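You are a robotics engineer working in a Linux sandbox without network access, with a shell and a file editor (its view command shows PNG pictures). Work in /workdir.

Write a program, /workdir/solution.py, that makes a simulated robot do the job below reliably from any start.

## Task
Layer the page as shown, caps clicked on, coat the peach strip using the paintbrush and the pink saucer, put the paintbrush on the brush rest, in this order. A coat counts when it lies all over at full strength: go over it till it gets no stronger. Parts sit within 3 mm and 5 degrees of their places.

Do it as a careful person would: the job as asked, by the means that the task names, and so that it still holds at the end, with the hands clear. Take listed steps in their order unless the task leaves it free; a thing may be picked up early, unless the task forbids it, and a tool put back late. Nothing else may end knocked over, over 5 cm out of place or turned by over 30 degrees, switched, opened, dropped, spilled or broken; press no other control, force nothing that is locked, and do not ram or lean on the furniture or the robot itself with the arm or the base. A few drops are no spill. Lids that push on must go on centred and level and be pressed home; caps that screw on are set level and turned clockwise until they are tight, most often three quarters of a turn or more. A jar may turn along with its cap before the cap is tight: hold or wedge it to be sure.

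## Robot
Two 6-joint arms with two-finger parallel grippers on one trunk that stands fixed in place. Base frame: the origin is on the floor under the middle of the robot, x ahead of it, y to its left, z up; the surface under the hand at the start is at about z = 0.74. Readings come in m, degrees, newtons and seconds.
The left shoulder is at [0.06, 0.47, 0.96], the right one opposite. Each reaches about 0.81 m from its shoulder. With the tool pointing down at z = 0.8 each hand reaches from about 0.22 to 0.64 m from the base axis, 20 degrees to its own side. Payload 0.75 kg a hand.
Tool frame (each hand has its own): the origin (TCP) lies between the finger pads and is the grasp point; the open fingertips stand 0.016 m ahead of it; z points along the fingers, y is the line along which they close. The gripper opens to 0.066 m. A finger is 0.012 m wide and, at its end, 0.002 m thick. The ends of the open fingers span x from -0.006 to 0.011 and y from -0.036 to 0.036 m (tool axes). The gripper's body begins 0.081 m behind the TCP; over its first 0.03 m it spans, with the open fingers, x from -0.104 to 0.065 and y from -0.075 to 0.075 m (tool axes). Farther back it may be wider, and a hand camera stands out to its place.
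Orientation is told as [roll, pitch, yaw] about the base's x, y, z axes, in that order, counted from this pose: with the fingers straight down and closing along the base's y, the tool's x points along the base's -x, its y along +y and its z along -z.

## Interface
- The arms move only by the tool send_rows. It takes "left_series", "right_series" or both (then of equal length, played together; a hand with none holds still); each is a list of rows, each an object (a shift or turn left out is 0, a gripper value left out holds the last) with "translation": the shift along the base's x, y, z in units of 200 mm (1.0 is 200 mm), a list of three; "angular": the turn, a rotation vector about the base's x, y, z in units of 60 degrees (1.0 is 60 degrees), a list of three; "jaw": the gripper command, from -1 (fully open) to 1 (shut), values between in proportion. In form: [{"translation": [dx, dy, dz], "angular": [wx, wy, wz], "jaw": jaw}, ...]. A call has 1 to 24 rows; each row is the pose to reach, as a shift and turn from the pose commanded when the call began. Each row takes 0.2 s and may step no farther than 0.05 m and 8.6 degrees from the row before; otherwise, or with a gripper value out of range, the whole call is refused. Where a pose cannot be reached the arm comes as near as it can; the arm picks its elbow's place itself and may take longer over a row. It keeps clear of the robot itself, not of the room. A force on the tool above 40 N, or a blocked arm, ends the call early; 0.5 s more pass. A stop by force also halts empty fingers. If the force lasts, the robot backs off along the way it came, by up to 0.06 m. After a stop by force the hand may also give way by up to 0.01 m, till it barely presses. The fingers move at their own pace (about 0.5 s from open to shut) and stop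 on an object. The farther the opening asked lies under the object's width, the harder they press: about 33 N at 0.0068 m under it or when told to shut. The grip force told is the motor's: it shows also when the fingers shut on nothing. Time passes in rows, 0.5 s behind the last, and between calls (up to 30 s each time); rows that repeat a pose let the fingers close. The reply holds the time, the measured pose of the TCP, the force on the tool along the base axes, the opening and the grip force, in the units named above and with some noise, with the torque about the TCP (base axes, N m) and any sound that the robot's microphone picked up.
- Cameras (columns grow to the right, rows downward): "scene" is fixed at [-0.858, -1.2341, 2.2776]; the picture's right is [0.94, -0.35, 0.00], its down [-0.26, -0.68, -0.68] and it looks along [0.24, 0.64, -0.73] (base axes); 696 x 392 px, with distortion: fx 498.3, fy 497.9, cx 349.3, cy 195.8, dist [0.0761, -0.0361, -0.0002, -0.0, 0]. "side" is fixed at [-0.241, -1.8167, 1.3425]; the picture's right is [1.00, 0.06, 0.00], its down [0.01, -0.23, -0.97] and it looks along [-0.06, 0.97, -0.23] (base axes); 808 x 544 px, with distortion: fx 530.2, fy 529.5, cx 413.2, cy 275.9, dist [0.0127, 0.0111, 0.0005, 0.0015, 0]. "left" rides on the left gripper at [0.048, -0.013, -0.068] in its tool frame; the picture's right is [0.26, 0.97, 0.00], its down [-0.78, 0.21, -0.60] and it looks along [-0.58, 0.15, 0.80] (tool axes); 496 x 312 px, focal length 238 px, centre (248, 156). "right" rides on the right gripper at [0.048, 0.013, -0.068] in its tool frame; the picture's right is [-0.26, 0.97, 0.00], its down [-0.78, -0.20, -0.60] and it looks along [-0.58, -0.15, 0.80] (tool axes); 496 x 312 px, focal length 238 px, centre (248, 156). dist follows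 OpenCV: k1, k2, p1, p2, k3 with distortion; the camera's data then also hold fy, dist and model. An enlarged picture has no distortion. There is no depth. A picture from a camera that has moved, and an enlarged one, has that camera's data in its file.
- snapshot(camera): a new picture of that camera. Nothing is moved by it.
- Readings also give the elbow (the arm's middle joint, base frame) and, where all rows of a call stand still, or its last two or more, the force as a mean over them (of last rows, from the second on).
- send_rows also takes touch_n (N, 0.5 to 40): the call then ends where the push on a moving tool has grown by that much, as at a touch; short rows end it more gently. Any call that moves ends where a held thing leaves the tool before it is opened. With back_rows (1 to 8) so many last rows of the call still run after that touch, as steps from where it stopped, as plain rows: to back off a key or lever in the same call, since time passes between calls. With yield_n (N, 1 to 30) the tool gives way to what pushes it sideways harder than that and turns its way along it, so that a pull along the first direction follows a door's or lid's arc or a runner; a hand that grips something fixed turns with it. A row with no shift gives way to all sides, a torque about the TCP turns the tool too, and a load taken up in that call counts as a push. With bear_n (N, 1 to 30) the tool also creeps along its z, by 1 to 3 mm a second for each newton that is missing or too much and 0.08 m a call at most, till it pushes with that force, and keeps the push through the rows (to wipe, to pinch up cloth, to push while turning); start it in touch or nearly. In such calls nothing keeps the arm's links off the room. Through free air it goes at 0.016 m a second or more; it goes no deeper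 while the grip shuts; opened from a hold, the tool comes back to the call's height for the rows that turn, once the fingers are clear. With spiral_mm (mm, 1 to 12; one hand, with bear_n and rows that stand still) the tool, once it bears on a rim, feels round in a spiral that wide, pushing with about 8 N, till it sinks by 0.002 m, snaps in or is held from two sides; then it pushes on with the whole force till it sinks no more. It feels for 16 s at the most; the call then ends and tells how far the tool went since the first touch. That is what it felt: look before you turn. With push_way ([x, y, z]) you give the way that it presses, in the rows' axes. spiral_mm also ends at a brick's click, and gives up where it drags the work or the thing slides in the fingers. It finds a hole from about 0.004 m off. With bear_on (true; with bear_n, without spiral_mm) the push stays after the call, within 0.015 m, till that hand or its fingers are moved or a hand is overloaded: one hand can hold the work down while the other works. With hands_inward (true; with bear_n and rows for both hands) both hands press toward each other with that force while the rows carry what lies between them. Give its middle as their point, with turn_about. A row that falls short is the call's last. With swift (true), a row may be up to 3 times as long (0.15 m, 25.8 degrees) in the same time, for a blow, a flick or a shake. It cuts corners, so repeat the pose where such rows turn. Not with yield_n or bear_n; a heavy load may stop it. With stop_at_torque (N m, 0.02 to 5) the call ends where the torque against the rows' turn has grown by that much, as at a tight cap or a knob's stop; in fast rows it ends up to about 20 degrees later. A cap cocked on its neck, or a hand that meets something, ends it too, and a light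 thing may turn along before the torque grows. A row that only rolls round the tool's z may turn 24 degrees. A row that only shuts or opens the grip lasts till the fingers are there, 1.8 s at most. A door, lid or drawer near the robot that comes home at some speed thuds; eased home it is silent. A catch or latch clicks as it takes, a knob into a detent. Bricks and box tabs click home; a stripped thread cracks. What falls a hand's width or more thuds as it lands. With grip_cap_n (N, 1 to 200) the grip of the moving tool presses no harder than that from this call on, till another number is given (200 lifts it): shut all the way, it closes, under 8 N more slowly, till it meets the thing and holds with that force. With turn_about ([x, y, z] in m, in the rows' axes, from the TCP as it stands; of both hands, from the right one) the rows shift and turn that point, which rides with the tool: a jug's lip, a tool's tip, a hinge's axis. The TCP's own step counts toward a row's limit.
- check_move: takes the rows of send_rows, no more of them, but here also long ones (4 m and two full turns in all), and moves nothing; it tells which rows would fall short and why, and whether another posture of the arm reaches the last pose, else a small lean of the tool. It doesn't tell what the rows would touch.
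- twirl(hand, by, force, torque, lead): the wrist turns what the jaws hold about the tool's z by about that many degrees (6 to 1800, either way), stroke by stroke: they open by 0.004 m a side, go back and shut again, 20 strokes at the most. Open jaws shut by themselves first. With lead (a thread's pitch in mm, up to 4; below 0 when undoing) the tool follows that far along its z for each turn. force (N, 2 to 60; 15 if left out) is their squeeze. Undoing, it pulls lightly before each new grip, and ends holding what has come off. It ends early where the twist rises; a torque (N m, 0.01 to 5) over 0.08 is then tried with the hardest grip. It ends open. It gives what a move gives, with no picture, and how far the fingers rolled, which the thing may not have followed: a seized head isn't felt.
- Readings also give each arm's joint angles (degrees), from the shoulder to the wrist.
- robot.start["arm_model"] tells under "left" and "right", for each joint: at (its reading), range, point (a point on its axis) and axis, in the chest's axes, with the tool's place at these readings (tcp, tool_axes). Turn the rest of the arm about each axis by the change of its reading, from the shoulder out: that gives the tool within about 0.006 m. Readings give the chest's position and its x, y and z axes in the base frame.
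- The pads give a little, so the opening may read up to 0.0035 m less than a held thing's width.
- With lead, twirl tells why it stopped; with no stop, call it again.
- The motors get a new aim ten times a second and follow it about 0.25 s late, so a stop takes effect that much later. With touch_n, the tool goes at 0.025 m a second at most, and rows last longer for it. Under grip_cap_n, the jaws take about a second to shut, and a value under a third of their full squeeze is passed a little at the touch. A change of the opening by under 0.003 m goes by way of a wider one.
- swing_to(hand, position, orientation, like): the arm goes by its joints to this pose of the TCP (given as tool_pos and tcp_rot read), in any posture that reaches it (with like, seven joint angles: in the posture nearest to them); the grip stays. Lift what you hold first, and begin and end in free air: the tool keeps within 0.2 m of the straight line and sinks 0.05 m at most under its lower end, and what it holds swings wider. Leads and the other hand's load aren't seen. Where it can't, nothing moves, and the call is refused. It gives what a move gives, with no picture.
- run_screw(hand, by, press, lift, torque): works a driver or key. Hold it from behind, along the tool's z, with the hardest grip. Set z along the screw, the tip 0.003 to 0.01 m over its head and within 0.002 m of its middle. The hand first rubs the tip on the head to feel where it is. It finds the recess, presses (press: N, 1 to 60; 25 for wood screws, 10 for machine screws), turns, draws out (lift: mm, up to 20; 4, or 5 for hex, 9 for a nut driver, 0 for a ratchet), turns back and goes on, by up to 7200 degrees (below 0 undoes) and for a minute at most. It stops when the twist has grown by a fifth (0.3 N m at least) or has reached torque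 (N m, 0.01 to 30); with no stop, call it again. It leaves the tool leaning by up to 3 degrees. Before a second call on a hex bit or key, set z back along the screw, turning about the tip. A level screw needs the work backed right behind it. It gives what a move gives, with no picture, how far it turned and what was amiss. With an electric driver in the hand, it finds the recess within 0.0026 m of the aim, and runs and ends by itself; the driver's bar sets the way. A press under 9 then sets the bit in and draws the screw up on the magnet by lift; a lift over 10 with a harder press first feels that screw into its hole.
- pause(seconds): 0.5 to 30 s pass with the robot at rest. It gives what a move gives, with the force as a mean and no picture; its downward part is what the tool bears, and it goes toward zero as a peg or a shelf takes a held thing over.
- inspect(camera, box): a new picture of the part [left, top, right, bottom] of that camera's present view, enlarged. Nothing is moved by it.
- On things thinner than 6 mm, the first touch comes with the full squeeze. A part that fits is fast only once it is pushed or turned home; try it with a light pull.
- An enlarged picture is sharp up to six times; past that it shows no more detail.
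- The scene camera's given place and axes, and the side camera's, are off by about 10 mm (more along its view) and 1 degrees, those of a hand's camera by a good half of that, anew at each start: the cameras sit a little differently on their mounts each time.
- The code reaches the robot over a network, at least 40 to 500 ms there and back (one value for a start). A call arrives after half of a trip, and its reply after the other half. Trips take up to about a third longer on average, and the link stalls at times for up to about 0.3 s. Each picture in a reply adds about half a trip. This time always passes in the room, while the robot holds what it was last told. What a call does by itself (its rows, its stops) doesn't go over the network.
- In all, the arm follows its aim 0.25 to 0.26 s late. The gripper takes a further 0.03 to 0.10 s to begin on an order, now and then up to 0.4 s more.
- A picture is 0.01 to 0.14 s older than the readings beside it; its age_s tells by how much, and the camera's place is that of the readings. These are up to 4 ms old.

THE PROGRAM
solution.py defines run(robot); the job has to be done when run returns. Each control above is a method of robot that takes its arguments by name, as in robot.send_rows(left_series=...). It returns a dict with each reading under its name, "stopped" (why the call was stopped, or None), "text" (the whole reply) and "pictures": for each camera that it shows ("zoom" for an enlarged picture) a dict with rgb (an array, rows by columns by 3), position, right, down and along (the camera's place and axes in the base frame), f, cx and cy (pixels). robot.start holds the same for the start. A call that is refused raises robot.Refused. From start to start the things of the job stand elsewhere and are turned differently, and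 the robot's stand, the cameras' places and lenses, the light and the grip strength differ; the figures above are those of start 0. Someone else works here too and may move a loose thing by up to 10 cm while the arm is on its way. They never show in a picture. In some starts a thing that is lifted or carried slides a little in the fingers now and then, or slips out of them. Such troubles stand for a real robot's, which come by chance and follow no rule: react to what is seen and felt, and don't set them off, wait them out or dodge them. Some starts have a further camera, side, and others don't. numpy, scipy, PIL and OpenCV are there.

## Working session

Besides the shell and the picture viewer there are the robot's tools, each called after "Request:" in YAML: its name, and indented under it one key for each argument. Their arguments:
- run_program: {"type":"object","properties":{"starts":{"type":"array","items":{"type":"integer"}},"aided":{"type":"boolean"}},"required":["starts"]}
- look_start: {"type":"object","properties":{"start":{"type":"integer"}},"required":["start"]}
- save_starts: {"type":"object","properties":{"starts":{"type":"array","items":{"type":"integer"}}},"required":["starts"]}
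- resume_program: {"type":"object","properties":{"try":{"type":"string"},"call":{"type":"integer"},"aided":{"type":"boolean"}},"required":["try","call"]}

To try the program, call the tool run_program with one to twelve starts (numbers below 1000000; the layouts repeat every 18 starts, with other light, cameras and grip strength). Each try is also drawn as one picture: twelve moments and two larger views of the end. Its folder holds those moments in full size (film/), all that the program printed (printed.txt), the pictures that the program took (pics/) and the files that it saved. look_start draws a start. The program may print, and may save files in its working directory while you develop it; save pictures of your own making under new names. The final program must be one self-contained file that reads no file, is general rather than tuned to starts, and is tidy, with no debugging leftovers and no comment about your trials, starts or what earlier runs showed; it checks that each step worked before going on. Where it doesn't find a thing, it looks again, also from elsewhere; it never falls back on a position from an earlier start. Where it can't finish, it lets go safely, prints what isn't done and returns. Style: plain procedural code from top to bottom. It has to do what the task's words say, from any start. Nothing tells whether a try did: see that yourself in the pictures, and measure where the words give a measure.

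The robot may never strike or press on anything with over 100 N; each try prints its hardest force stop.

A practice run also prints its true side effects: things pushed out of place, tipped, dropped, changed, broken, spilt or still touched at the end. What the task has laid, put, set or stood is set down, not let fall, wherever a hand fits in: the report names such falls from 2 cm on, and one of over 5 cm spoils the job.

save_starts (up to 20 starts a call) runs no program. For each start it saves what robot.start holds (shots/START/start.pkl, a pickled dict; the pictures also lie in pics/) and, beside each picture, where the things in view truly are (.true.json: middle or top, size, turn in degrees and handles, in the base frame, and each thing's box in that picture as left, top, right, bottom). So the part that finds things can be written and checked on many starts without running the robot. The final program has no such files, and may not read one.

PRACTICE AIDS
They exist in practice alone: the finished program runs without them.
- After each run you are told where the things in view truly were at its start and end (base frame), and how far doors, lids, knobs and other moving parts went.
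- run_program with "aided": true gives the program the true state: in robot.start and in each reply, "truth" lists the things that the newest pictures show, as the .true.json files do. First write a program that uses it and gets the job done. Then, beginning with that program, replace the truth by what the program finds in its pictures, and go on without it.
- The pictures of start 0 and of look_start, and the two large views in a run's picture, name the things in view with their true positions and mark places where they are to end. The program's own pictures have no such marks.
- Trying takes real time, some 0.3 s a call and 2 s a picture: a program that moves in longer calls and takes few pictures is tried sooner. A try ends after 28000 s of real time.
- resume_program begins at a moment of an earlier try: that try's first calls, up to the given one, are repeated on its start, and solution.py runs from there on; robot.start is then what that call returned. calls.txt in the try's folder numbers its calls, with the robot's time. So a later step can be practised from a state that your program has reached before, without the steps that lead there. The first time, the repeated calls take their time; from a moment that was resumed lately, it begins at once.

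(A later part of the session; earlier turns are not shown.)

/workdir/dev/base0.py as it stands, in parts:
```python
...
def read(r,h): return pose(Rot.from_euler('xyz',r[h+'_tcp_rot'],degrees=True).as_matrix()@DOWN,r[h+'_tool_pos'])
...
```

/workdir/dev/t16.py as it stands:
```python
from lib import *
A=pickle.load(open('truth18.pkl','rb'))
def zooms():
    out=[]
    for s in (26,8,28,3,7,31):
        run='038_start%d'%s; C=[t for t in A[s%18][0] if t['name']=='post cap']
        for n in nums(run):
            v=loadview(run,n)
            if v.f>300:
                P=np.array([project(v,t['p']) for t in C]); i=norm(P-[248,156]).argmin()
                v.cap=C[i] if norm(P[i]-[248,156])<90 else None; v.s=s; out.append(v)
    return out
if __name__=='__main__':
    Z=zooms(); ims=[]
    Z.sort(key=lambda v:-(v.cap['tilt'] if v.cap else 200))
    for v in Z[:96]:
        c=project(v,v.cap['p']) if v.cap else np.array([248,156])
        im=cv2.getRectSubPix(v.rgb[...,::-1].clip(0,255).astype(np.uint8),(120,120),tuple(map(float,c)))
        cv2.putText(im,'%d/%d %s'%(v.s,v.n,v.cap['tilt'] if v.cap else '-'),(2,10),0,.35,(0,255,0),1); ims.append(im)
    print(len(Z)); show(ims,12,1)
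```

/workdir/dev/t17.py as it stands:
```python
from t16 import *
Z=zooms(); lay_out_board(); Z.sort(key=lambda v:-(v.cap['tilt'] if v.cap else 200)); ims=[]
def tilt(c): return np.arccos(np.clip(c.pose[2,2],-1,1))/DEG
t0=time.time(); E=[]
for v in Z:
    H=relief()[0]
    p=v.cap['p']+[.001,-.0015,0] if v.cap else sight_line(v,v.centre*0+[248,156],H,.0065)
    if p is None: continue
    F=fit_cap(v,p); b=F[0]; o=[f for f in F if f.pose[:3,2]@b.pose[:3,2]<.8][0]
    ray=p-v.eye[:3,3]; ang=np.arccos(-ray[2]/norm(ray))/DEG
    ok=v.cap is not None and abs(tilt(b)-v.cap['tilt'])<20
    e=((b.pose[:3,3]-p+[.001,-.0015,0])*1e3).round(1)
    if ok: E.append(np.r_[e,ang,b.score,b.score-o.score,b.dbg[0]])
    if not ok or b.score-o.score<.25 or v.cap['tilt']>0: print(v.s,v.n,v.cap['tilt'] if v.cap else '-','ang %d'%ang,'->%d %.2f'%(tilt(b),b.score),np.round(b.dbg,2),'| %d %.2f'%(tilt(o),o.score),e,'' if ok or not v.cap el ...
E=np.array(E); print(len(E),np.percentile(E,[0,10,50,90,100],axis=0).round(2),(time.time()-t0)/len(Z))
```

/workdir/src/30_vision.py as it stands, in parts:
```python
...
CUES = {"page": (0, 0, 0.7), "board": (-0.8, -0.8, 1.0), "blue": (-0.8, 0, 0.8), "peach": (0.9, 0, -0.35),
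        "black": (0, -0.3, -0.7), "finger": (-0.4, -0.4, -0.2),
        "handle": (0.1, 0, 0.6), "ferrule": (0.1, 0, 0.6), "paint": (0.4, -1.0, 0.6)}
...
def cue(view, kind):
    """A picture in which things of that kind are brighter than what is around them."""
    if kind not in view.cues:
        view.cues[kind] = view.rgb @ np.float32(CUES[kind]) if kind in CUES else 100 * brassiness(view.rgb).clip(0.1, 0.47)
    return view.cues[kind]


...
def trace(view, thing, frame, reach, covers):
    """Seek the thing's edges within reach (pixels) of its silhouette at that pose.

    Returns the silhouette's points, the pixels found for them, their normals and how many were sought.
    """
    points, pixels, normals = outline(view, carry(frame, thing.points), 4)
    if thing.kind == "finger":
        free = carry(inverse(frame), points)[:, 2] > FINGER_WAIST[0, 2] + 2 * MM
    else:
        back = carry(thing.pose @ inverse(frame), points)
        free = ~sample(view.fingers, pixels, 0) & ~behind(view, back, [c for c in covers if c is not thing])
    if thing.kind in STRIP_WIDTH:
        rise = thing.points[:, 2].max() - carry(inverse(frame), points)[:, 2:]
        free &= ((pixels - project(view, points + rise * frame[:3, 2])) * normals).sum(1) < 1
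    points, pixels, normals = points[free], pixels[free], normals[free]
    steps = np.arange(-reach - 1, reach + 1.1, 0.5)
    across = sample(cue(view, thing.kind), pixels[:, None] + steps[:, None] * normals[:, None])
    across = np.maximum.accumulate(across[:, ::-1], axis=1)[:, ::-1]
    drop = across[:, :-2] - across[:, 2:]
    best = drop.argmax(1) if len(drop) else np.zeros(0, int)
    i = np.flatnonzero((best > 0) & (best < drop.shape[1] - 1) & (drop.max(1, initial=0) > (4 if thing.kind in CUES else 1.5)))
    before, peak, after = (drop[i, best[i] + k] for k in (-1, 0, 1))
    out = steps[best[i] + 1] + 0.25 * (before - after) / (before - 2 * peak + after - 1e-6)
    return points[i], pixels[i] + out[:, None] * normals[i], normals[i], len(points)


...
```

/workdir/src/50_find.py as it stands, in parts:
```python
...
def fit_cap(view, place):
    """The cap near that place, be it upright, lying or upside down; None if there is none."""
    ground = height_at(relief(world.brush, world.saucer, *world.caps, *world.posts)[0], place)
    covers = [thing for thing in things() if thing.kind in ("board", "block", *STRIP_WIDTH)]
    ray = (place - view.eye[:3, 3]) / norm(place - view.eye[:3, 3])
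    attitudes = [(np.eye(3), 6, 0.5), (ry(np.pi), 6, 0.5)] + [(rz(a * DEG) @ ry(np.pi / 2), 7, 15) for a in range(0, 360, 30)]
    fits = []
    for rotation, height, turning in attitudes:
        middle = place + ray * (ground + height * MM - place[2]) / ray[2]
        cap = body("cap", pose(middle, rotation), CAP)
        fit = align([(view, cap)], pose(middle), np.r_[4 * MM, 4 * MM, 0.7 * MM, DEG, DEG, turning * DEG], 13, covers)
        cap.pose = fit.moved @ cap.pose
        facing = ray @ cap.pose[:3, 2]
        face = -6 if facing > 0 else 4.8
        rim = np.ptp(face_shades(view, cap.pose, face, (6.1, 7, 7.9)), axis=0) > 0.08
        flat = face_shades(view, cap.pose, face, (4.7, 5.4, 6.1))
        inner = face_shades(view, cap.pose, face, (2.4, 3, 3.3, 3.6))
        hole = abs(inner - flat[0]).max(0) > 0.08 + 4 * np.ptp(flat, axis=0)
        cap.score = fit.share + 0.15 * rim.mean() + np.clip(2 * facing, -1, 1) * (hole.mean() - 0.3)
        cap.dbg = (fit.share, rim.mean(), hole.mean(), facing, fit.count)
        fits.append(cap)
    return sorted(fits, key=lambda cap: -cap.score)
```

```bash
cd /workdir; python3 - <<'E'
s=open('src/30_vision.py').read()
s=s.replace("clip(0.1, 0.47)","clip(0.1, 0.52)")
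s=s.replace('''    drop = across[:, :-2] - across[:, 2:]
''','''    if thing.kind not in CUES and reach < 6:
        across = np.minimum(across, across[:, -1:] + 22)
    drop = across[:, :-2] - across[:, 2:]
''')
open('src/30_vision.py','w').write(s)
s=open('src/50_find.py').read()
s=s.replace("+ np.clip(2 * facing, -1, 1) * (hole.mean() - 0.3)","+ np.clip(1.5 * facing, 0, 0.8) * (hole.mean() - 0.55)")
open('src/50_find.py','w').write(s)
E
cd dev; sed -i 's/b.score-o.score<.25 or v.cap\[.tilt.\]>0/b.score-o.score<.15 or b.dbg[0]<.7/' t17.py; python3 t17.py | cut -c1-110
```

```text
26 30 - ang 36 ->90 0.33 [ 0.33  0.    0.   -0.07 13.  ] | 90 0.19 [ 6.1 -1.8  1.2] 
8 31 - ang 37 ->89 0.22 [ 0.22  0.    0.   -0.09 13.  ] | 89 0.16 [0.  3.7 1. ] 
28 16 - ang 53 ->90 0.05 [ 0.    0.33  0.21 -0.8   0.  ] | 0 0.04 [ 0.9 -0.1  1. ] 
28 22 - ang 84 ->90 0.46 [ 0.38  0.54  0.17 -0.99 21.  ] | 90 0.36 [-31.2 -15.2   3.5] 
28 29 - ang 29 ->0 0.00 [ 0.    0.    0.   -0.87  0.  ] | 90 0.00 [ 1.  -1.5  0. ] 
28 50 - ang 47 ->90 0.06 [ 0.    0.38  0.   -0.61  0.  ] | 90 0.04 [-6.2  3.4  8. ] 
28 60 - ang 47 ->89 0.29 [ 0.25  0.29  0.   -0.55 14.  ] | 90 0.13 [2.9 8.  0.9] 
3 17 - ang 56 ->89 0.05 [ 0.01  0.25  0.   -0.32  1.  ] | 90 0.04 [-0.5  6.8  4.6] 
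3 22 - ang 84 ->90 0.47 [ 0.4   0.5   0.12 -0.99 19.  ] | 89 0.26 [-2.7 -5.2  1.2] 
3 38 - ang 33 ->0 0.00 [ 0.    0.    0.   -0.84  0.  ] | 90 0.00 [ 1.  -1.2 -0.5] 
7 16 - ang 48 ->0 0.02 [ 0.    0.17  0.   -0.66  0.  ] | 90 0.02 [ 1.  -1.7 -0.2] 
7 21 - ang 62 ->89 0.29 [ 0.27  0.12  0.29 -0.08 19.  ] | 90 0.25 [-2.7 -1.3  0.5] 
7 22 - ang 63 ->0 0.29 [ 0.22  0.46  0.   -0.45 14.  ] | 89 0.27 [17.7  3.3 -7.4] 
7 23 - ang 85 ->90 0.48 [ 0.4   0.54  0.17 -1.   23.  ] | 0 0.30 [-43.  -19.4   4.2] 
7 30 - ang 31 ->89 0.22 [ 0.19  0.21  0.   -0.12 15.  ] | 89 0.12 [-2.7 -4.5  0.9] 
7 35 - ang 38 ->90 0.18 [0.17 0.21 0.   0.03 4.  ] | 89 0.10 [-3.5  2.4  0.8] 
31 18 - ang 84 ->90 0.48 [ 0.4   0.5   0.17 -0.99 21.  ] | 0 0.34 [-17.9  -7.7   2.3] 
31 21 - ang 30 ->90 0.17 [ 0.21  0.21  0.    0.09 15.  ] | 90 0.10 [ 0.5 -9.2  0.9] 
31 29 - ang 11 ->90 0.06 [ 0.    0.38  0.   -0.18  0.  ] | 0 0.04 [ 1.3 -1.5  1.5] 
31 30 - ang 33 ->90 0.06 [ 0.    0.38  0.   -0.48  0.  ] | 0 0.04 [ 1.  -2.   0.7] 
31 35 - ang 32 ->89 0.27 [ 0.28  0.    0.    0.01 19.  ] | 90 0.16 [ 1.6 -1.5  0.8] 
8 23 180 ang 42 ->179 1.20 [ 0.95  0.62  0.75  0.74 36.  ] | 0 1.07 [ 1.3 -0.   0.3] 
7 17 90 ang 66 ->89 0.84 [ 0.75  0.58  0.38 -0.86 24.  ] | 90 0.72 [-1.3 -0.1 -0.2] 
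7 32 90 ang 36 ->90 0.93 [ 0.77  0.67  0.62  0.48 34.  ] | 89 0.78 [-1.1 -0.5 -0. ] 
7 47 90 ang 44 ->89 0.68 [ 0.6   0.54  0.46 -0.68 30.  ] | 90 0.67 [-1.6  0.5 -0.3] 
3 25 88 ang 40 ->90 0.76 [ 0.69  0.46  0.38 -0.59 38.  ] | 89 0.67 [ 0.   1.5 -0.5] 
3 34 88 ang 9 ->89 0.81 [ 0.77  0.67  0.17  0.11 40.  ] | 89 0.70 [-0.9 -0.3 -0.4] 
3 40 88 ang 29 ->90 0.77 [ 0.7   0.62  0.29  0.08 38.  ] | 90 0.64 [-0.3  0.9 -0. ] 
3 46 88 ang 22 ->89 0.73 [ 0.63  0.67  0.29 -0.02 40.  ] | 90 0.56 [-0.3  0.6 -0.8] 
3 49 88 ang 3 ->89 0.81 [ 0.71  0.62  0.04  0.   45.  ] | 90 0.66 [-0.2  1.   0.7] 
3 53 88 ang 44 ->90 0.69 [ 0.62  0.46  0.33 -0.65 29.  ] | 89 0.55 [-0.   0.8 -0.7] 
8 34 0 ang 35 ->1 0.89 [ 0.75  0.96  0.21 -0.83 57.  ] | 89 0.77 [-0.2 -0.3 -1.1] 
8 36 0 ang 37 ->0 1.02 [ 0.91  0.79  0.   -0.8  48.  ] | 89 0.89 [ 0.3 -0.9 -0.6] 
28 26 0 ang 37 ->0 0.97 [ 0.84  0.88  0.04 -0.8  52.  ] | 89 0.84 [ 0.3 -0.7 -0.7] 
28 35 0 ang 9 ->1 0.80 [ 0.67  0.92  0.21 -0.99 40.  ] | 178 0.65 [-0.1 -1.2 -0.5] 
28 38 0 ang 28 ->0 1.08 [ 1.    0.54  0.46 -0.89 40.  ] | 178 0.97 [ 0.  -0.4 -0.2] 
3 59 0 ang 3 ->0 1.04 [ 0.89  0.96  0.38 -1.   50.  ] | 179 0.93 [-0.6  0.  -0.3] 
7 26 0 ang 42 ->0 0.92 [ 0.78  0.92  0.08 -0.74 62.  ] | 90 0.81 [ 0.3 -1.3 -1.6] 
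7 41 0 ang 26 ->2 1.03 [ 0.9   0.83  0.42 -0.91 66.  ] | 177 0.90 [-0.1  0.  -1.1] 
7 57 0 ang 42 ->90 0.75 [ 0.64  0.71  0.   -0.67 43.  ] | 0 0.74 [-1.3  1.1  0.4] WRONG
31 26 0 ang 25 ->0 0.60 [ 0.47  0.83  0.08 -0.91 24.  ] | 90 0.52 [-0.1  0.2 -0.1] 
92 [[-1.6  -2.8  -2.8   2.    0.6   0.01  0.47]
 [-0.89 -1.3  -1.58  9.2   0.84  0.13  0.75]
 [ 0.2  -0.3  -0.4  30.25  1.03  0.29  0.9 ]
 [ 1.88  0.79  0.3  57.2   1.31  0.43  0.97]
 [ 3.3   2.3   1.2  70.37  1.44  0.47  1.  ]] 0.2711467471039086
```

```bash
cd /workdir; python3 - <<'E'
s=open('src/50_find.py').read()
s=s.replace("hole = abs(inner - flat[0]).max(0) > 0.08 + 4 * np.ptp(flat, axis=0)","hole = flat[:2].min(0) - inner.min(0) > 0.1 + 2 * np.ptp(flat[:2], axis=0)")
s=s.replace("+ np.clip(1.5 * facing, 0, 0.8) * (hole.mean() - 0.55)","+ np.clip(1.5 * facing, -0.5, 0.5) * (hole.mean() - 0.35) - 0.35 * np.clip(-1.5 * facing, 0, 0.5)")
open('src/50_find.py','w').write(s)
E
cd dev; sed -i 's/b.score-o.score<.15 or b.dbg\[0\]<.7/b.score-o.score<.15 or b.dbg[0]<.7 or v.cap["tilt"]>5 or b.dbg[2]>.15/' t17.py; python3 t17.py | cut -c1-110 | grep -v ' - ang'
```

```text
26 16 180 ang 64 ->179 1.33 [ 1.    1.    0.71  0.43 41.  ] | 89 0.84 [ 2.1 -0.9 -0.3] 
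26 20 180 ang 62 ->179 1.24 [ 0.93  1.    0.67  0.47 54.  ] | 0 0.80 [ 3.  -0.4 -0.5] 
26 25 180 ang 33 ->179 1.30 [ 0.9   0.92  0.88  0.84 62.  ] | 0 0.60 [ 0.6  0.5 -0.3] 
26 31 180 ang 20 ->179 1.27 [ 0.91  0.67  0.88  0.94 51.  ] | 0 0.57 [-0.1 -0.8 -0.1] 
26 43 180 ang 45 ->179 1.22 [ 0.87  0.58  0.88  0.71 59.  ] | 90 0.76 [ 1.  -0.3  0.3] 
26 46 180 ang 47 ->179 1.35 [ 1.    0.58  0.88  0.68 67.  ] | 90 0.74 [ 1.7  1.  -0.3] 
26 49 180 ang 42 ->179 1.15 [ 0.88  0.83  0.62  0.74 61.  ] | 89 0.77 [0.9 0.7 0. ] 
8 16 180 ang 65 ->179 1.26 [ 0.98  1.    0.62  0.41 39.  ] | 0 0.84 [ 2.6 -0.8 -0.3] 
8 20 180 ang 62 ->179 1.26 [ 0.95  1.    0.67  0.46 56.  ] | 0 0.82 [ 3.3 -0.8 -0.5] 
8 23 180 ang 42 ->179 1.16 [ 0.95  0.62  0.58  0.74 36.  ] | 89 0.98 [ 1.3 -0.   0.3] 
8 26 180 ang 32 ->179 1.22 [ 0.85  0.67  0.88  0.84 58.  ] | 0 0.54 [ 0.7  0.3 -0.2] 
8 43 180 ang 46 ->179 1.29 [ 0.93  0.54  0.92  0.7  64.  ] | 90 0.73 [ 0.9 -0.1  0.2] 
8 46 180 ang 46 ->179 1.34 [ 0.99  0.62  0.88  0.69 67.  ] | 90 0.76 [ 1.5  1.  -0.2] 
8 49 180 ang 42 ->179 1.15 [ 0.93  0.58  0.62  0.73 64.  ] | 89 0.76 [0.6 0.6 0.3] 
28 43 180 ang 17 ->179 1.25 [ 0.78  1.    1.    0.95 49.  ] | 89 0.43 [-0.5  1.6  0.5] 
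28 46 180 ang 6 ->179 1.35 [ 0.88  0.96  1.    0.99 50.  ] | 89 0.45 [0.  2.3 0.5] 
7 17 90 ang 66 ->90 0.87 [ 0.77  0.58  0.38  0.86 24.  ] | 89 0.65 [-0.2 -0.1 -0.2] 
7 27 90 ang 30 ->90 1.19 [ 0.77  0.58  1.    0.51 34.  ] | 0 0.70 [-0.5 -0.4 -0.4] 
7 32 90 ang 36 ->90 1.14 [ 0.77  0.67  0.88  0.48 34.  ] | 89 0.43 [-1.1 -0.5 -0. ] 
7 47 90 ang 44 ->90 0.79 [ 0.66  0.54  0.46  0.68 31.  ] | 0 0.47 [ 0.1  0.7 -0.7] 
3 25 88 ang 40 ->89 0.83 [ 0.75  0.46  0.38  0.59 38.  ] | 90 0.57 [ 0.   0.3 -0.5] 
3 34 88 ang 9 ->89 0.88 [ 0.77  0.67  0.42  0.11 40.  ] | 89 0.70 [-0.9 -0.3 -0.4] 
3 40 88 ang 29 ->90 0.77 [ 0.7   0.62  0.12  0.08 38.  ] | 90 0.63 [-0.3  0.9 -0. ] 
3 46 88 ang 22 ->89 0.73 [ 0.63  0.67  0.25 -0.02 40.  ] | 89 0.57 [-0.3  0.6 -0.8] 
3 49 88 ang 3 ->89 0.81 [ 0.7   0.71  0.17  0.01 43.  ] | 90 0.66 [-0.2  1.1  0.6] 
3 53 88 ang 44 ->89 0.73 [ 0.65  0.46  0.38  0.64 28.  ] | 90 0.50 [ 0.  -0.4 -0.7] 
26 15 0 ang 50 ->0 1.02 [ 0.98  0.79  0.17 -0.62 64.  ] | 179 0.73 [ 1.4 -0.5 -1.7] 
26 28 0 ang 23 ->1 1.01 [ 0.91  0.96  0.08 -0.93 58.  ] | 177 0.91 [-0.6 -1.4 -0.5] 
26 29 0 ang 22 ->1 1.04 [ 0.93  1.    0.08 -0.93 55.  ] | 178 0.93 [-1.  -2.  -0.4] 
26 35 0 ang 29 ->0 0.83 [ 0.81  0.67  0.17 -0.88 43.  ] | 179 0.80 [ 0.9 -0.4 -0.4] 
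26 36 0 ang 36 ->0 0.98 [ 0.96  0.71  0.17 -0.8  50.  ] | 179 0.96 [ 0.7 -0.9 -0.6] 
8 15 0 ang 51 ->0 0.90 [ 0.86  0.83  0.17 -0.61 56.  ] | 179 0.63 [ 2.  -0.3 -1.8] 
8 29 0 ang 22 ->1 0.90 [ 0.82  0.96  0.12 -0.94 53.  ] | 177 0.83 [-1.  -0.9 -0.5] 
8 30 0 ang 21 ->1 1.06 [ 0.93  1.    0.04 -0.94 56.  ] | 178 0.93 [-1.3 -1.5 -0.4] 
8 35 0 ang 29 ->0 0.87 [ 0.83  0.67  0.12 -0.87 44.  ] | 179 0.82 [ 0.6 -0.3 -0.4] 
8 36 0 ang 37 ->0 0.94 [ 0.91  0.79  0.17 -0.8  48.  ] | 89 0.83 [ 0.3 -0.9 -0.6] 
28 15 0 ang 22 ->0 1.05 [ 0.97  0.79  0.08 -0.93 61.  ] | 178 0.91 [-0.2 -0.3 -0.3] 
28 21 0 ang 52 ->0 1.07 [ 0.99  0.88  0.08 -0.6  67.  ] | 179 0.94 [ 1.9  0.1 -1.6] 
28 25 0 ang 11 ->0 0.97 [ 0.83  0.96  0.   -0.98 52.  ] | 178 0.86 [-0.  -0.6  0.1] 
28 26 0 ang 37 ->179 0.88 [ 0.82  0.88  0.21  0.8  51.  ] | 0 0.87 [-0.3 -0.4 -1. ] WRONG
28 35 0 ang 9 ->1 0.80 [ 0.67  0.92  0.   -0.99 40.  ] | 178 0.75 [-0.1 -1.2 -0.5] 
28 56 0 ang 5 ->0 1.07 [ 0.96  0.83  0.04 -0.99 55.  ] | 179 0.94 [-1.  -0.2  0.4] 
3 18 0 ang 57 ->0 0.76 [ 0.73  0.83  0.21 -0.53 47.  ] | 179 0.69 [ 1.5 -1.5 -1. ] 
3 27 0 ang 32 ->0 1.02 [ 0.97  0.58  0.08 -0.84 33.  ] | 179 0.93 [ 0.4 -0.4 -0.2] 
3 33 0 ang 22 ->1 1.08 [ 0.98  0.96  0.08 -0.93 57.  ] | 178 0.98 [-1.4 -1.2 -0.7] 
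3 39 0 ang 30 ->1 0.87 [ 0.81  0.96  0.17 -0.87 43.  ] | 178 0.86 [ 0.2 -0.4 -0.6] 
3 63 0 ang 44 ->179 1.03 [ 0.95  0.83  0.25  0.72 63.  ] | 0 1.02 [ 0.  -1.4 -2.8] WRONG
7 15 0 ang 20 ->1 1.01 [ 0.91  0.83  0.04 -0.95 60.  ] | 178 0.87 [-0.  -0.2 -1. ] 
7 18 0 ang 70 ->0 0.94 [ 0.83  0.71  0.   -0.33 45.  ] | 179 0.81 [ 1.9 -2.2 -1. ] 
7 26 0 ang 42 ->0 0.82 [ 0.78  0.92  0.21 -0.74 62.  ] | 90 0.75 [ 0.3 -1.3 -1.6] 
7 43 0 ang 30 ->0 0.99 [ 0.9   0.88  0.08 -0.87 53.  ] | 179 0.90 [ 0.5 -0.3 -0.2] 
7 53 0 ang 7 ->179 1.08 [ 1.    0.88  0.25  0.99 57.  ] | 0 0.98 [ 0.2 -0.2  0.6] WRONG
7 57 0 ang 42 ->90 0.75 [ 0.64  0.71  0.   -0.67 43.  ] | 179 0.72 [-1.3  1.1  0.4] WRONG
31 22 0 ang 2 ->0 0.93 [ 0.83  0.71  0.   -1.   48.  ] | 179 0.81 [-0.1 -0.3  0.4] 
31 26 0 ang 25 ->179 0.63 [ 0.49  0.83  0.38  0.91 25.  ] | 90 0.46 [-0.2 -0.3 -0.1] WRONG
31 40 0 ang 19 ->1 1.02 [ 0.93  0.88  0.08 -0.95 57.  ] | 177 0.90 [ 0.4  0.6 -1.4] 
31 46 0 ang 20 ->0 1.05 [ 0.9   1.    0.   -0.94 56.  ] | 178 0.93 [ 0.2  0.2 -0. ] 
31 53 0 ang 42 ->0 0.90 [ 0.88  0.67  0.17 -0.74 60.  ] | 179 0.88 [ 0.7 -0.9 -1.1] 
88 [[-1.4  -2.8  -2.8   2.    0.73  0.01  0.63]
 [-0.66 -1.3  -1.46  9.66  0.83  0.08  0.76]
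 [ 0.2  -0.3  -0.4  30.25  1.02  0.18  0.9 ]
 [ 1.9   0.7   0.3  57.74  1.25  0.51  0.97]
 [ 3.3   2.3   1.2  70.37  1.35  0.89  1.  ]] 0.26764860278681707
```

```bash
cd /workdir; ls; ls src dev; wc -l src/*; cat dev/mk.sh; cat src/10_geometry.py src/15_things.py
```

```text
dev
pics
runs
shots
solution.py
src
start0
view
dev:
an0.py
an1.py
an10.py
an2.py
an3.py
an4.py
an5.py
an6.py
an7.py
an8.py
an9.py
base0.py
cal0.pkl
cal0x.pkl
e1.py
e2.py
e3.py
e4.py
e5.py
hooks.py
lay.py
lib.py
mk.sh
mont.py
plot.py
ptools.py
src_v1
t1.py
t10.py
t11.py
t12.py
t13.py
t14.py
t15.py
t16.py
t17.py
t18.py
t19.py
t19b.py
t2.py
t3.py
t4.py
t5.py
t6.py
t7.py
t8.py
t9.py
tour.py
truth18.pkl
truthb.py
x1.py
x10.py
x11.py
x12.py
x13.py
x14.py
x15.py
x16.py
x17.py
x18.py
x2.py
x3.py
x4.py
x5.py
x6.py
x7.py
x8.py
x9.py

src:
10_geometry.py
15_things.py
20_arm.py
30_vision.py
40_calibration.py
50_find.py
  103 src/10_geometry.py
  122 src/15_things.py
  232 src/20_arm.py
  191 src/30_vision.py
  121 src/40_calibration.py
   61 src/50_find.py
  830 total
#!/bin/bash
# mk.sh [experiment] : assemble solution.py
cd /workdir; if [ -z "$1" ]; then cat src/*.py > solution.py; else cat src/*.py dev/hooks.py dev/$1.py > solution.py; fi; python3 -c "import ast;ast.parse(open('solution.py').read())"
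"""Layer the journal page, cap its posts, coat the peach strip and lay the brush on its rest.

Places are kept in the board's frame: its origin lies on the table under the middle of the page,
x runs along the strips, away from the robot, and z up. Each arm finds this frame, and the errors
of its own joints and camera, by fitting known outlines to the pictures of its hand camera.
"""
import cv2
import numpy as np
from scipy.ndimage import map_coordinates, maximum_filter1d, uniform_filter1d
from scipy.spatial.transform import Rotation

MM = 0.001
DEG = np.pi / 180
UP = np.array([0.0, 0.0, 1.0])


class Record:
    """Named values."""

    def __init__(self, **values):
        vars(self).update(values)


class Trouble(Exception):
    """A step can't be done."""


world = Record()


# ---------------------------------------------------------------- geometry

def rx(a):
    return np.array([[1, 0, 0], [0, np.cos(a), -np.sin(a)], [0, np.sin(a), np.cos(a)]])


def ry(a):
    return np.array([[np.cos(a), 0, np.sin(a)], [0, 1, 0], [-np.sin(a), 0, np.cos(a)]])


def rz(a):
    return np.array([[np.cos(a), -np.sin(a), 0], [np.sin(a), np.cos(a), 0], [0, 0, 1]])


def turn(vector):
    return cv2.Rodrigues(np.array(vector, float))[0]


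def turn_vector(rotation):
    return Rotation.from_matrix(rotation).as_rotvec()


def pose(place=(0, 0, 0), rotation=np.eye(3)):
    result = np.eye(4)
    result[:3, :3], result[:3, 3] = rotation, place
    return result


def inverse(frame):
    return pose(-frame[:3, 3] @ frame[:3, :3], frame[:3, :3].T)


def carry(frame, points):
    return np.asarray(points) @ frame[:3, :3].T + frame[:3, 3]


def shifted(frame, by):
    return pose(frame[:3, 3] + by, frame[:3, :3])


def nudge(six):
    return pose(six[:3], turn(six[3:]))


def difference(a, b):
    """The shift and turn from pose a to pose b, in a's axes."""
    step = inverse(a) @ b
    return np.r_[step[:3, 3], turn_vector(step[:3, :3])]


def between(a, b, step, step_turn):
    """Poses on the straight way from a (left out) to b."""
    shift, vector = b[:3, 3] - a[:3, 3], turn_vector(b[:3, :3] @ a[:3, :3].T)
    count = int(max(norm(shift) / step, norm(vector) / step_turn)) + 1
    return [pose(a[:3, 3] + shift * t, turn(vector * t) @ a[:3, :3]) for t in np.arange(1, count + 1) / count]


def norm(vectors):
    return np.linalg.norm(vectors, axis=-1)


def spread(shift_mm, turn_deg):
    """Uncertainty of a pose, as six numbers."""
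    return np.r_[np.ones(3) * shift_mm * MM, np.ones(3) * turn_deg * DEG]


def heading(frame):
    return np.arctan2(frame[1, 0], frame[0, 0])


def wrap(angle, period=2 * np.pi):
    return (angle + period / 2) % period - period / 2



# ---------------------------------------------------------------- the things

def block(size, spacing=0.02):
    """Points on the top and bottom of a box that stands on its origin."""
    xs, ys = (np.linspace(-side / 2, side / 2, 2 + int(side / spacing)) for side in size[:2])
    return np.array([(x, y, z) for x in xs for y in ys for z in (0, size[2])])


def turned(profile, sides=24):
    """Points of a round thing, from pairs of radius and height in mm."""
    angles = np.arange(sides) * 2 * np.pi / sides
    return np.array([(r * np.cos(a), r * np.sin(a), z) for r, z in profile for a in angles]) * MM


def rod(sections):
    """Points of a thing along x, from its sections: place, half width and half height in mm."""
    angles = np.arange(12) * np.pi / 6
    return np.array([(x, wide * np.cos(a), high * np.sin(a)) for x, wide, high in sections for a in angles]) * MM


def body(kind, frame, points, **more):
    return Record(kind=kind, pose=frame, points=points, **more)


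BOARD_TOP, PAGE_TOP, LAYER = 0.009, 0.021, 0.004
POST_X, POST_Y, POST_FREE = 0.086, 0.040, 0.008
STRIP_LENGTH = 0.2
STRIP_WIDTH = {"blue": 0.056, "black": 0.036, "peach": 0.058}
SUPPLY = (("blue", -0.15), ("blue", 0.225), ("black", 0.305), ("black", 0.375), ("peach", 0.138))
LAYERS = (("blue", POST_Y, 0), ("blue", -POST_Y, 0), ("black", -POST_Y, 1), ("black", POST_Y, 1), ("peach", 0.0, 2))
POSTS = ((1, 1, 2), (1, -1, 2), (-1, 1, 2), (-1, -1, 2), (1, 0, 3), (-1, 0, 3))
CAP = turned(((6.9, -6), (6.9, 4.8), (1, 7.4)))
HANDLE = rod([(x, r, r) for x, r in ((-96, 3.5), (-80, 4.4), (-60, 5.3), (-40, 5.9), (-20, 6.3), (0, 6.5), (20, 6.4), (48, 5.6))])
FERRULE = rod(((60, 6.2, 5), (80, 8.8, 3.8), (97, 10.7, 2.5)))
BRISTLES = rod(((98, 11, 2.5), (118, 12, 1.5)))
BRUSH = np.vstack([HANDLE, FERRULE, BRISTLES])
BRUSH_TIP = np.array([0.118, 0, 0])
ON_REST = pose([-0.024, -0.235, 0.030])
SAUCER = turned(((34, -6), (40, 6.5)))
POOL = turned(((32, 4),))
LEAFLET_FOOT, LEAFLET_SLOPE, LEAFLET_SIDE, LEAFLET_TOP = 0.18, 2.0, 0.36, 0.28

FINGER_TIP = np.array([[-1.2, 0, 16], [-1.2, 2, 16], [8.4, 0, 16], [8.4, 1.6, 16]]) * MM
FINGER_WAIST = np.array([[-11.4, 2.8, -12], [-11.4, 12, -12], [13.9, 2.8, -12], [13.9, 14.1, -12]]) * MM
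FINGER_ROOT = np.array([[-21, 4, -36], [-21, 24, -36], [19.5, 4, -36], [19.5, 25, -36],
                        [-28, 4, -56], [-28, 27, -56], [26, 4, -56], [26, 27, -56]]) * MM
PAD_MIDDLE = 3.6 * MM
HAND_BODY = np.vstack([block((0.169, 0.15, 0.03)) + [-0.0195, 0, -0.111], block((0.13, 0.11, 0.06)) + [0, 0, -0.2],
                       block((0.02, 0.05, 0.02)) + [0.048, 0, -0.081]])

CELL, CORNER, CELLS = 0.002, np.array([-0.5, -0.9]), np.array([550, 900])
ROOMS = np.array([0, 2, 4, 6, 10, 14]) * MM


def lay_out_board():
    world.board = body("board", pose(), block((0.3, 0.84, BOARD_TOP), 0.08))
    world.page = body("page", pose([0, -0.0015, PAGE_TOP]), block((0.21, 0.143, 0), 0.05))
    world.strips = [body(kind, pose([0, y, PAGE_TOP]), block((STRIP_LENGTH, STRIP_WIDTH[kind], LAYER)), laid=False)
                    for kind, y in SUPPLY]
    world.posts = [body("post", pose([x * POST_X, y * POST_Y, PAGE_TOP + layers * LAYER]),
                        turned(((2.5, 0), (2.5, 6), (1.2, 8)), 12), cap=None) for x, y, layers in POSTS]
    boxes = [((0, 0), (0.232, 0.168, PAGE_TOP))]
    boxes += [((x, y), (0.01, STRIP_WIDTH[kind] - 0.02, PAGE_TOP)) for kind, y in SUPPLY for x in (-0.052, 0.052)]
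    boxes += [((x, ON_REST[1, 3] + y), (0.011, wide, high)) for x in (-0.07, 0.02)
              for y, wide, high in ((0, 0.04, 0.025), (-0.016, 0.008, 0.033), (0.016, 0.008, 0.033))]
    world.fixtures = [body("block", pose([x, y, 0]), block(size, 1)) for (x, y), size in boxes]
    world.caps, world.brush, world.saucer = [], None, None


def things():
    known = [world.board, *world.fixtures, *world.posts, *world.strips, *world.caps, world.brush, world.saucer]
    return [thing for thing in known if thing]


def finger_points(width, side, *parts):
    return (np.vstack(parts) + [0, width / 2, 0]) * [1, side, 1]


def hand_points(width):
    """Points all over the hand; those far from the fingertips stand out by a margin."""
    sections = np.vstack([np.linspace(FINGER_TIP, FINGER_WAIST, 9), np.linspace(FINGER_WAIST, FINGER_ROOT[:4], 4)[1:],
                          FINGER_ROOT[None, 4:]])
    finger = np.concatenate([sections, (sections[:, :2] + sections[:, 2:]) / 2], axis=1).reshape(-1, 3)
    return np.vstack([finger_points(width, -1, finger), finger_points(width, 1, finger), HAND_BODY + [0, 0, 4 * MM]])


def cells(points):
    return np.clip(np.round((np.asarray(points)[..., :2] - CORNER) / CELL), 0, CELLS - 1).astype(np.int32)


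def relief(*without):
    """Maps of how high things stand over the table, with the things widened by each of ROOMS."""
    parts = []
    for thing in things():
        if thing not in without:
            points, along = carry(thing.pose, thing.points), thing.points[:, 0]
            cuts = np.unique(along) if thing.kind in ("brush", *STRIP_WIDTH) else (-1, 1)
            parts += [points[(along >= a) & (along <= b)] for a, b in zip(cuts, cuts[1:])]
    heights = np.zeros(CELLS, np.float32)
    for part in sorted(parts, key=lambda part: part[:, 2].max()):
        cv2.fillConvexPoly(heights, cv2.convexHull(cells(part)[:, ::-1].copy()), float(part[:, 2].max()))
    xs, ys = (CORNER[i] + CELL * np.arange(CELLS[i]) for i in (0, 1))
    leaflet = np.outer(np.clip((xs - LEAFLET_FOOT) * LEAFLET_SLOPE, 0, LEAFLET_TOP), abs(ys) < LEAFLET_SIDE)
    heights = np.maximum(heights, leaflet, dtype=np.float32)
    discs = [cv2.getStructuringElement(cv2.MORPH_ELLIPSE, (2 * round(r / CELL) + 1,) * 2) for r in ROOMS]
    return np.array([cv2.dilate(heights, disc) for disc in discs])


def height_at(heights, points):
    at = cells(points)
    return heights[..., at[..., 0], at[..., 1]]


def height_over(heights, points):
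    return points[..., 2] - height_at(heights, points)


def room(heights, points):
    """How far these points could shift sideways without meeting anything; negative where they already do."""
    return ROOMS[(height_over(heights, points) > 0).all(-1)].max(initial=-1)
```

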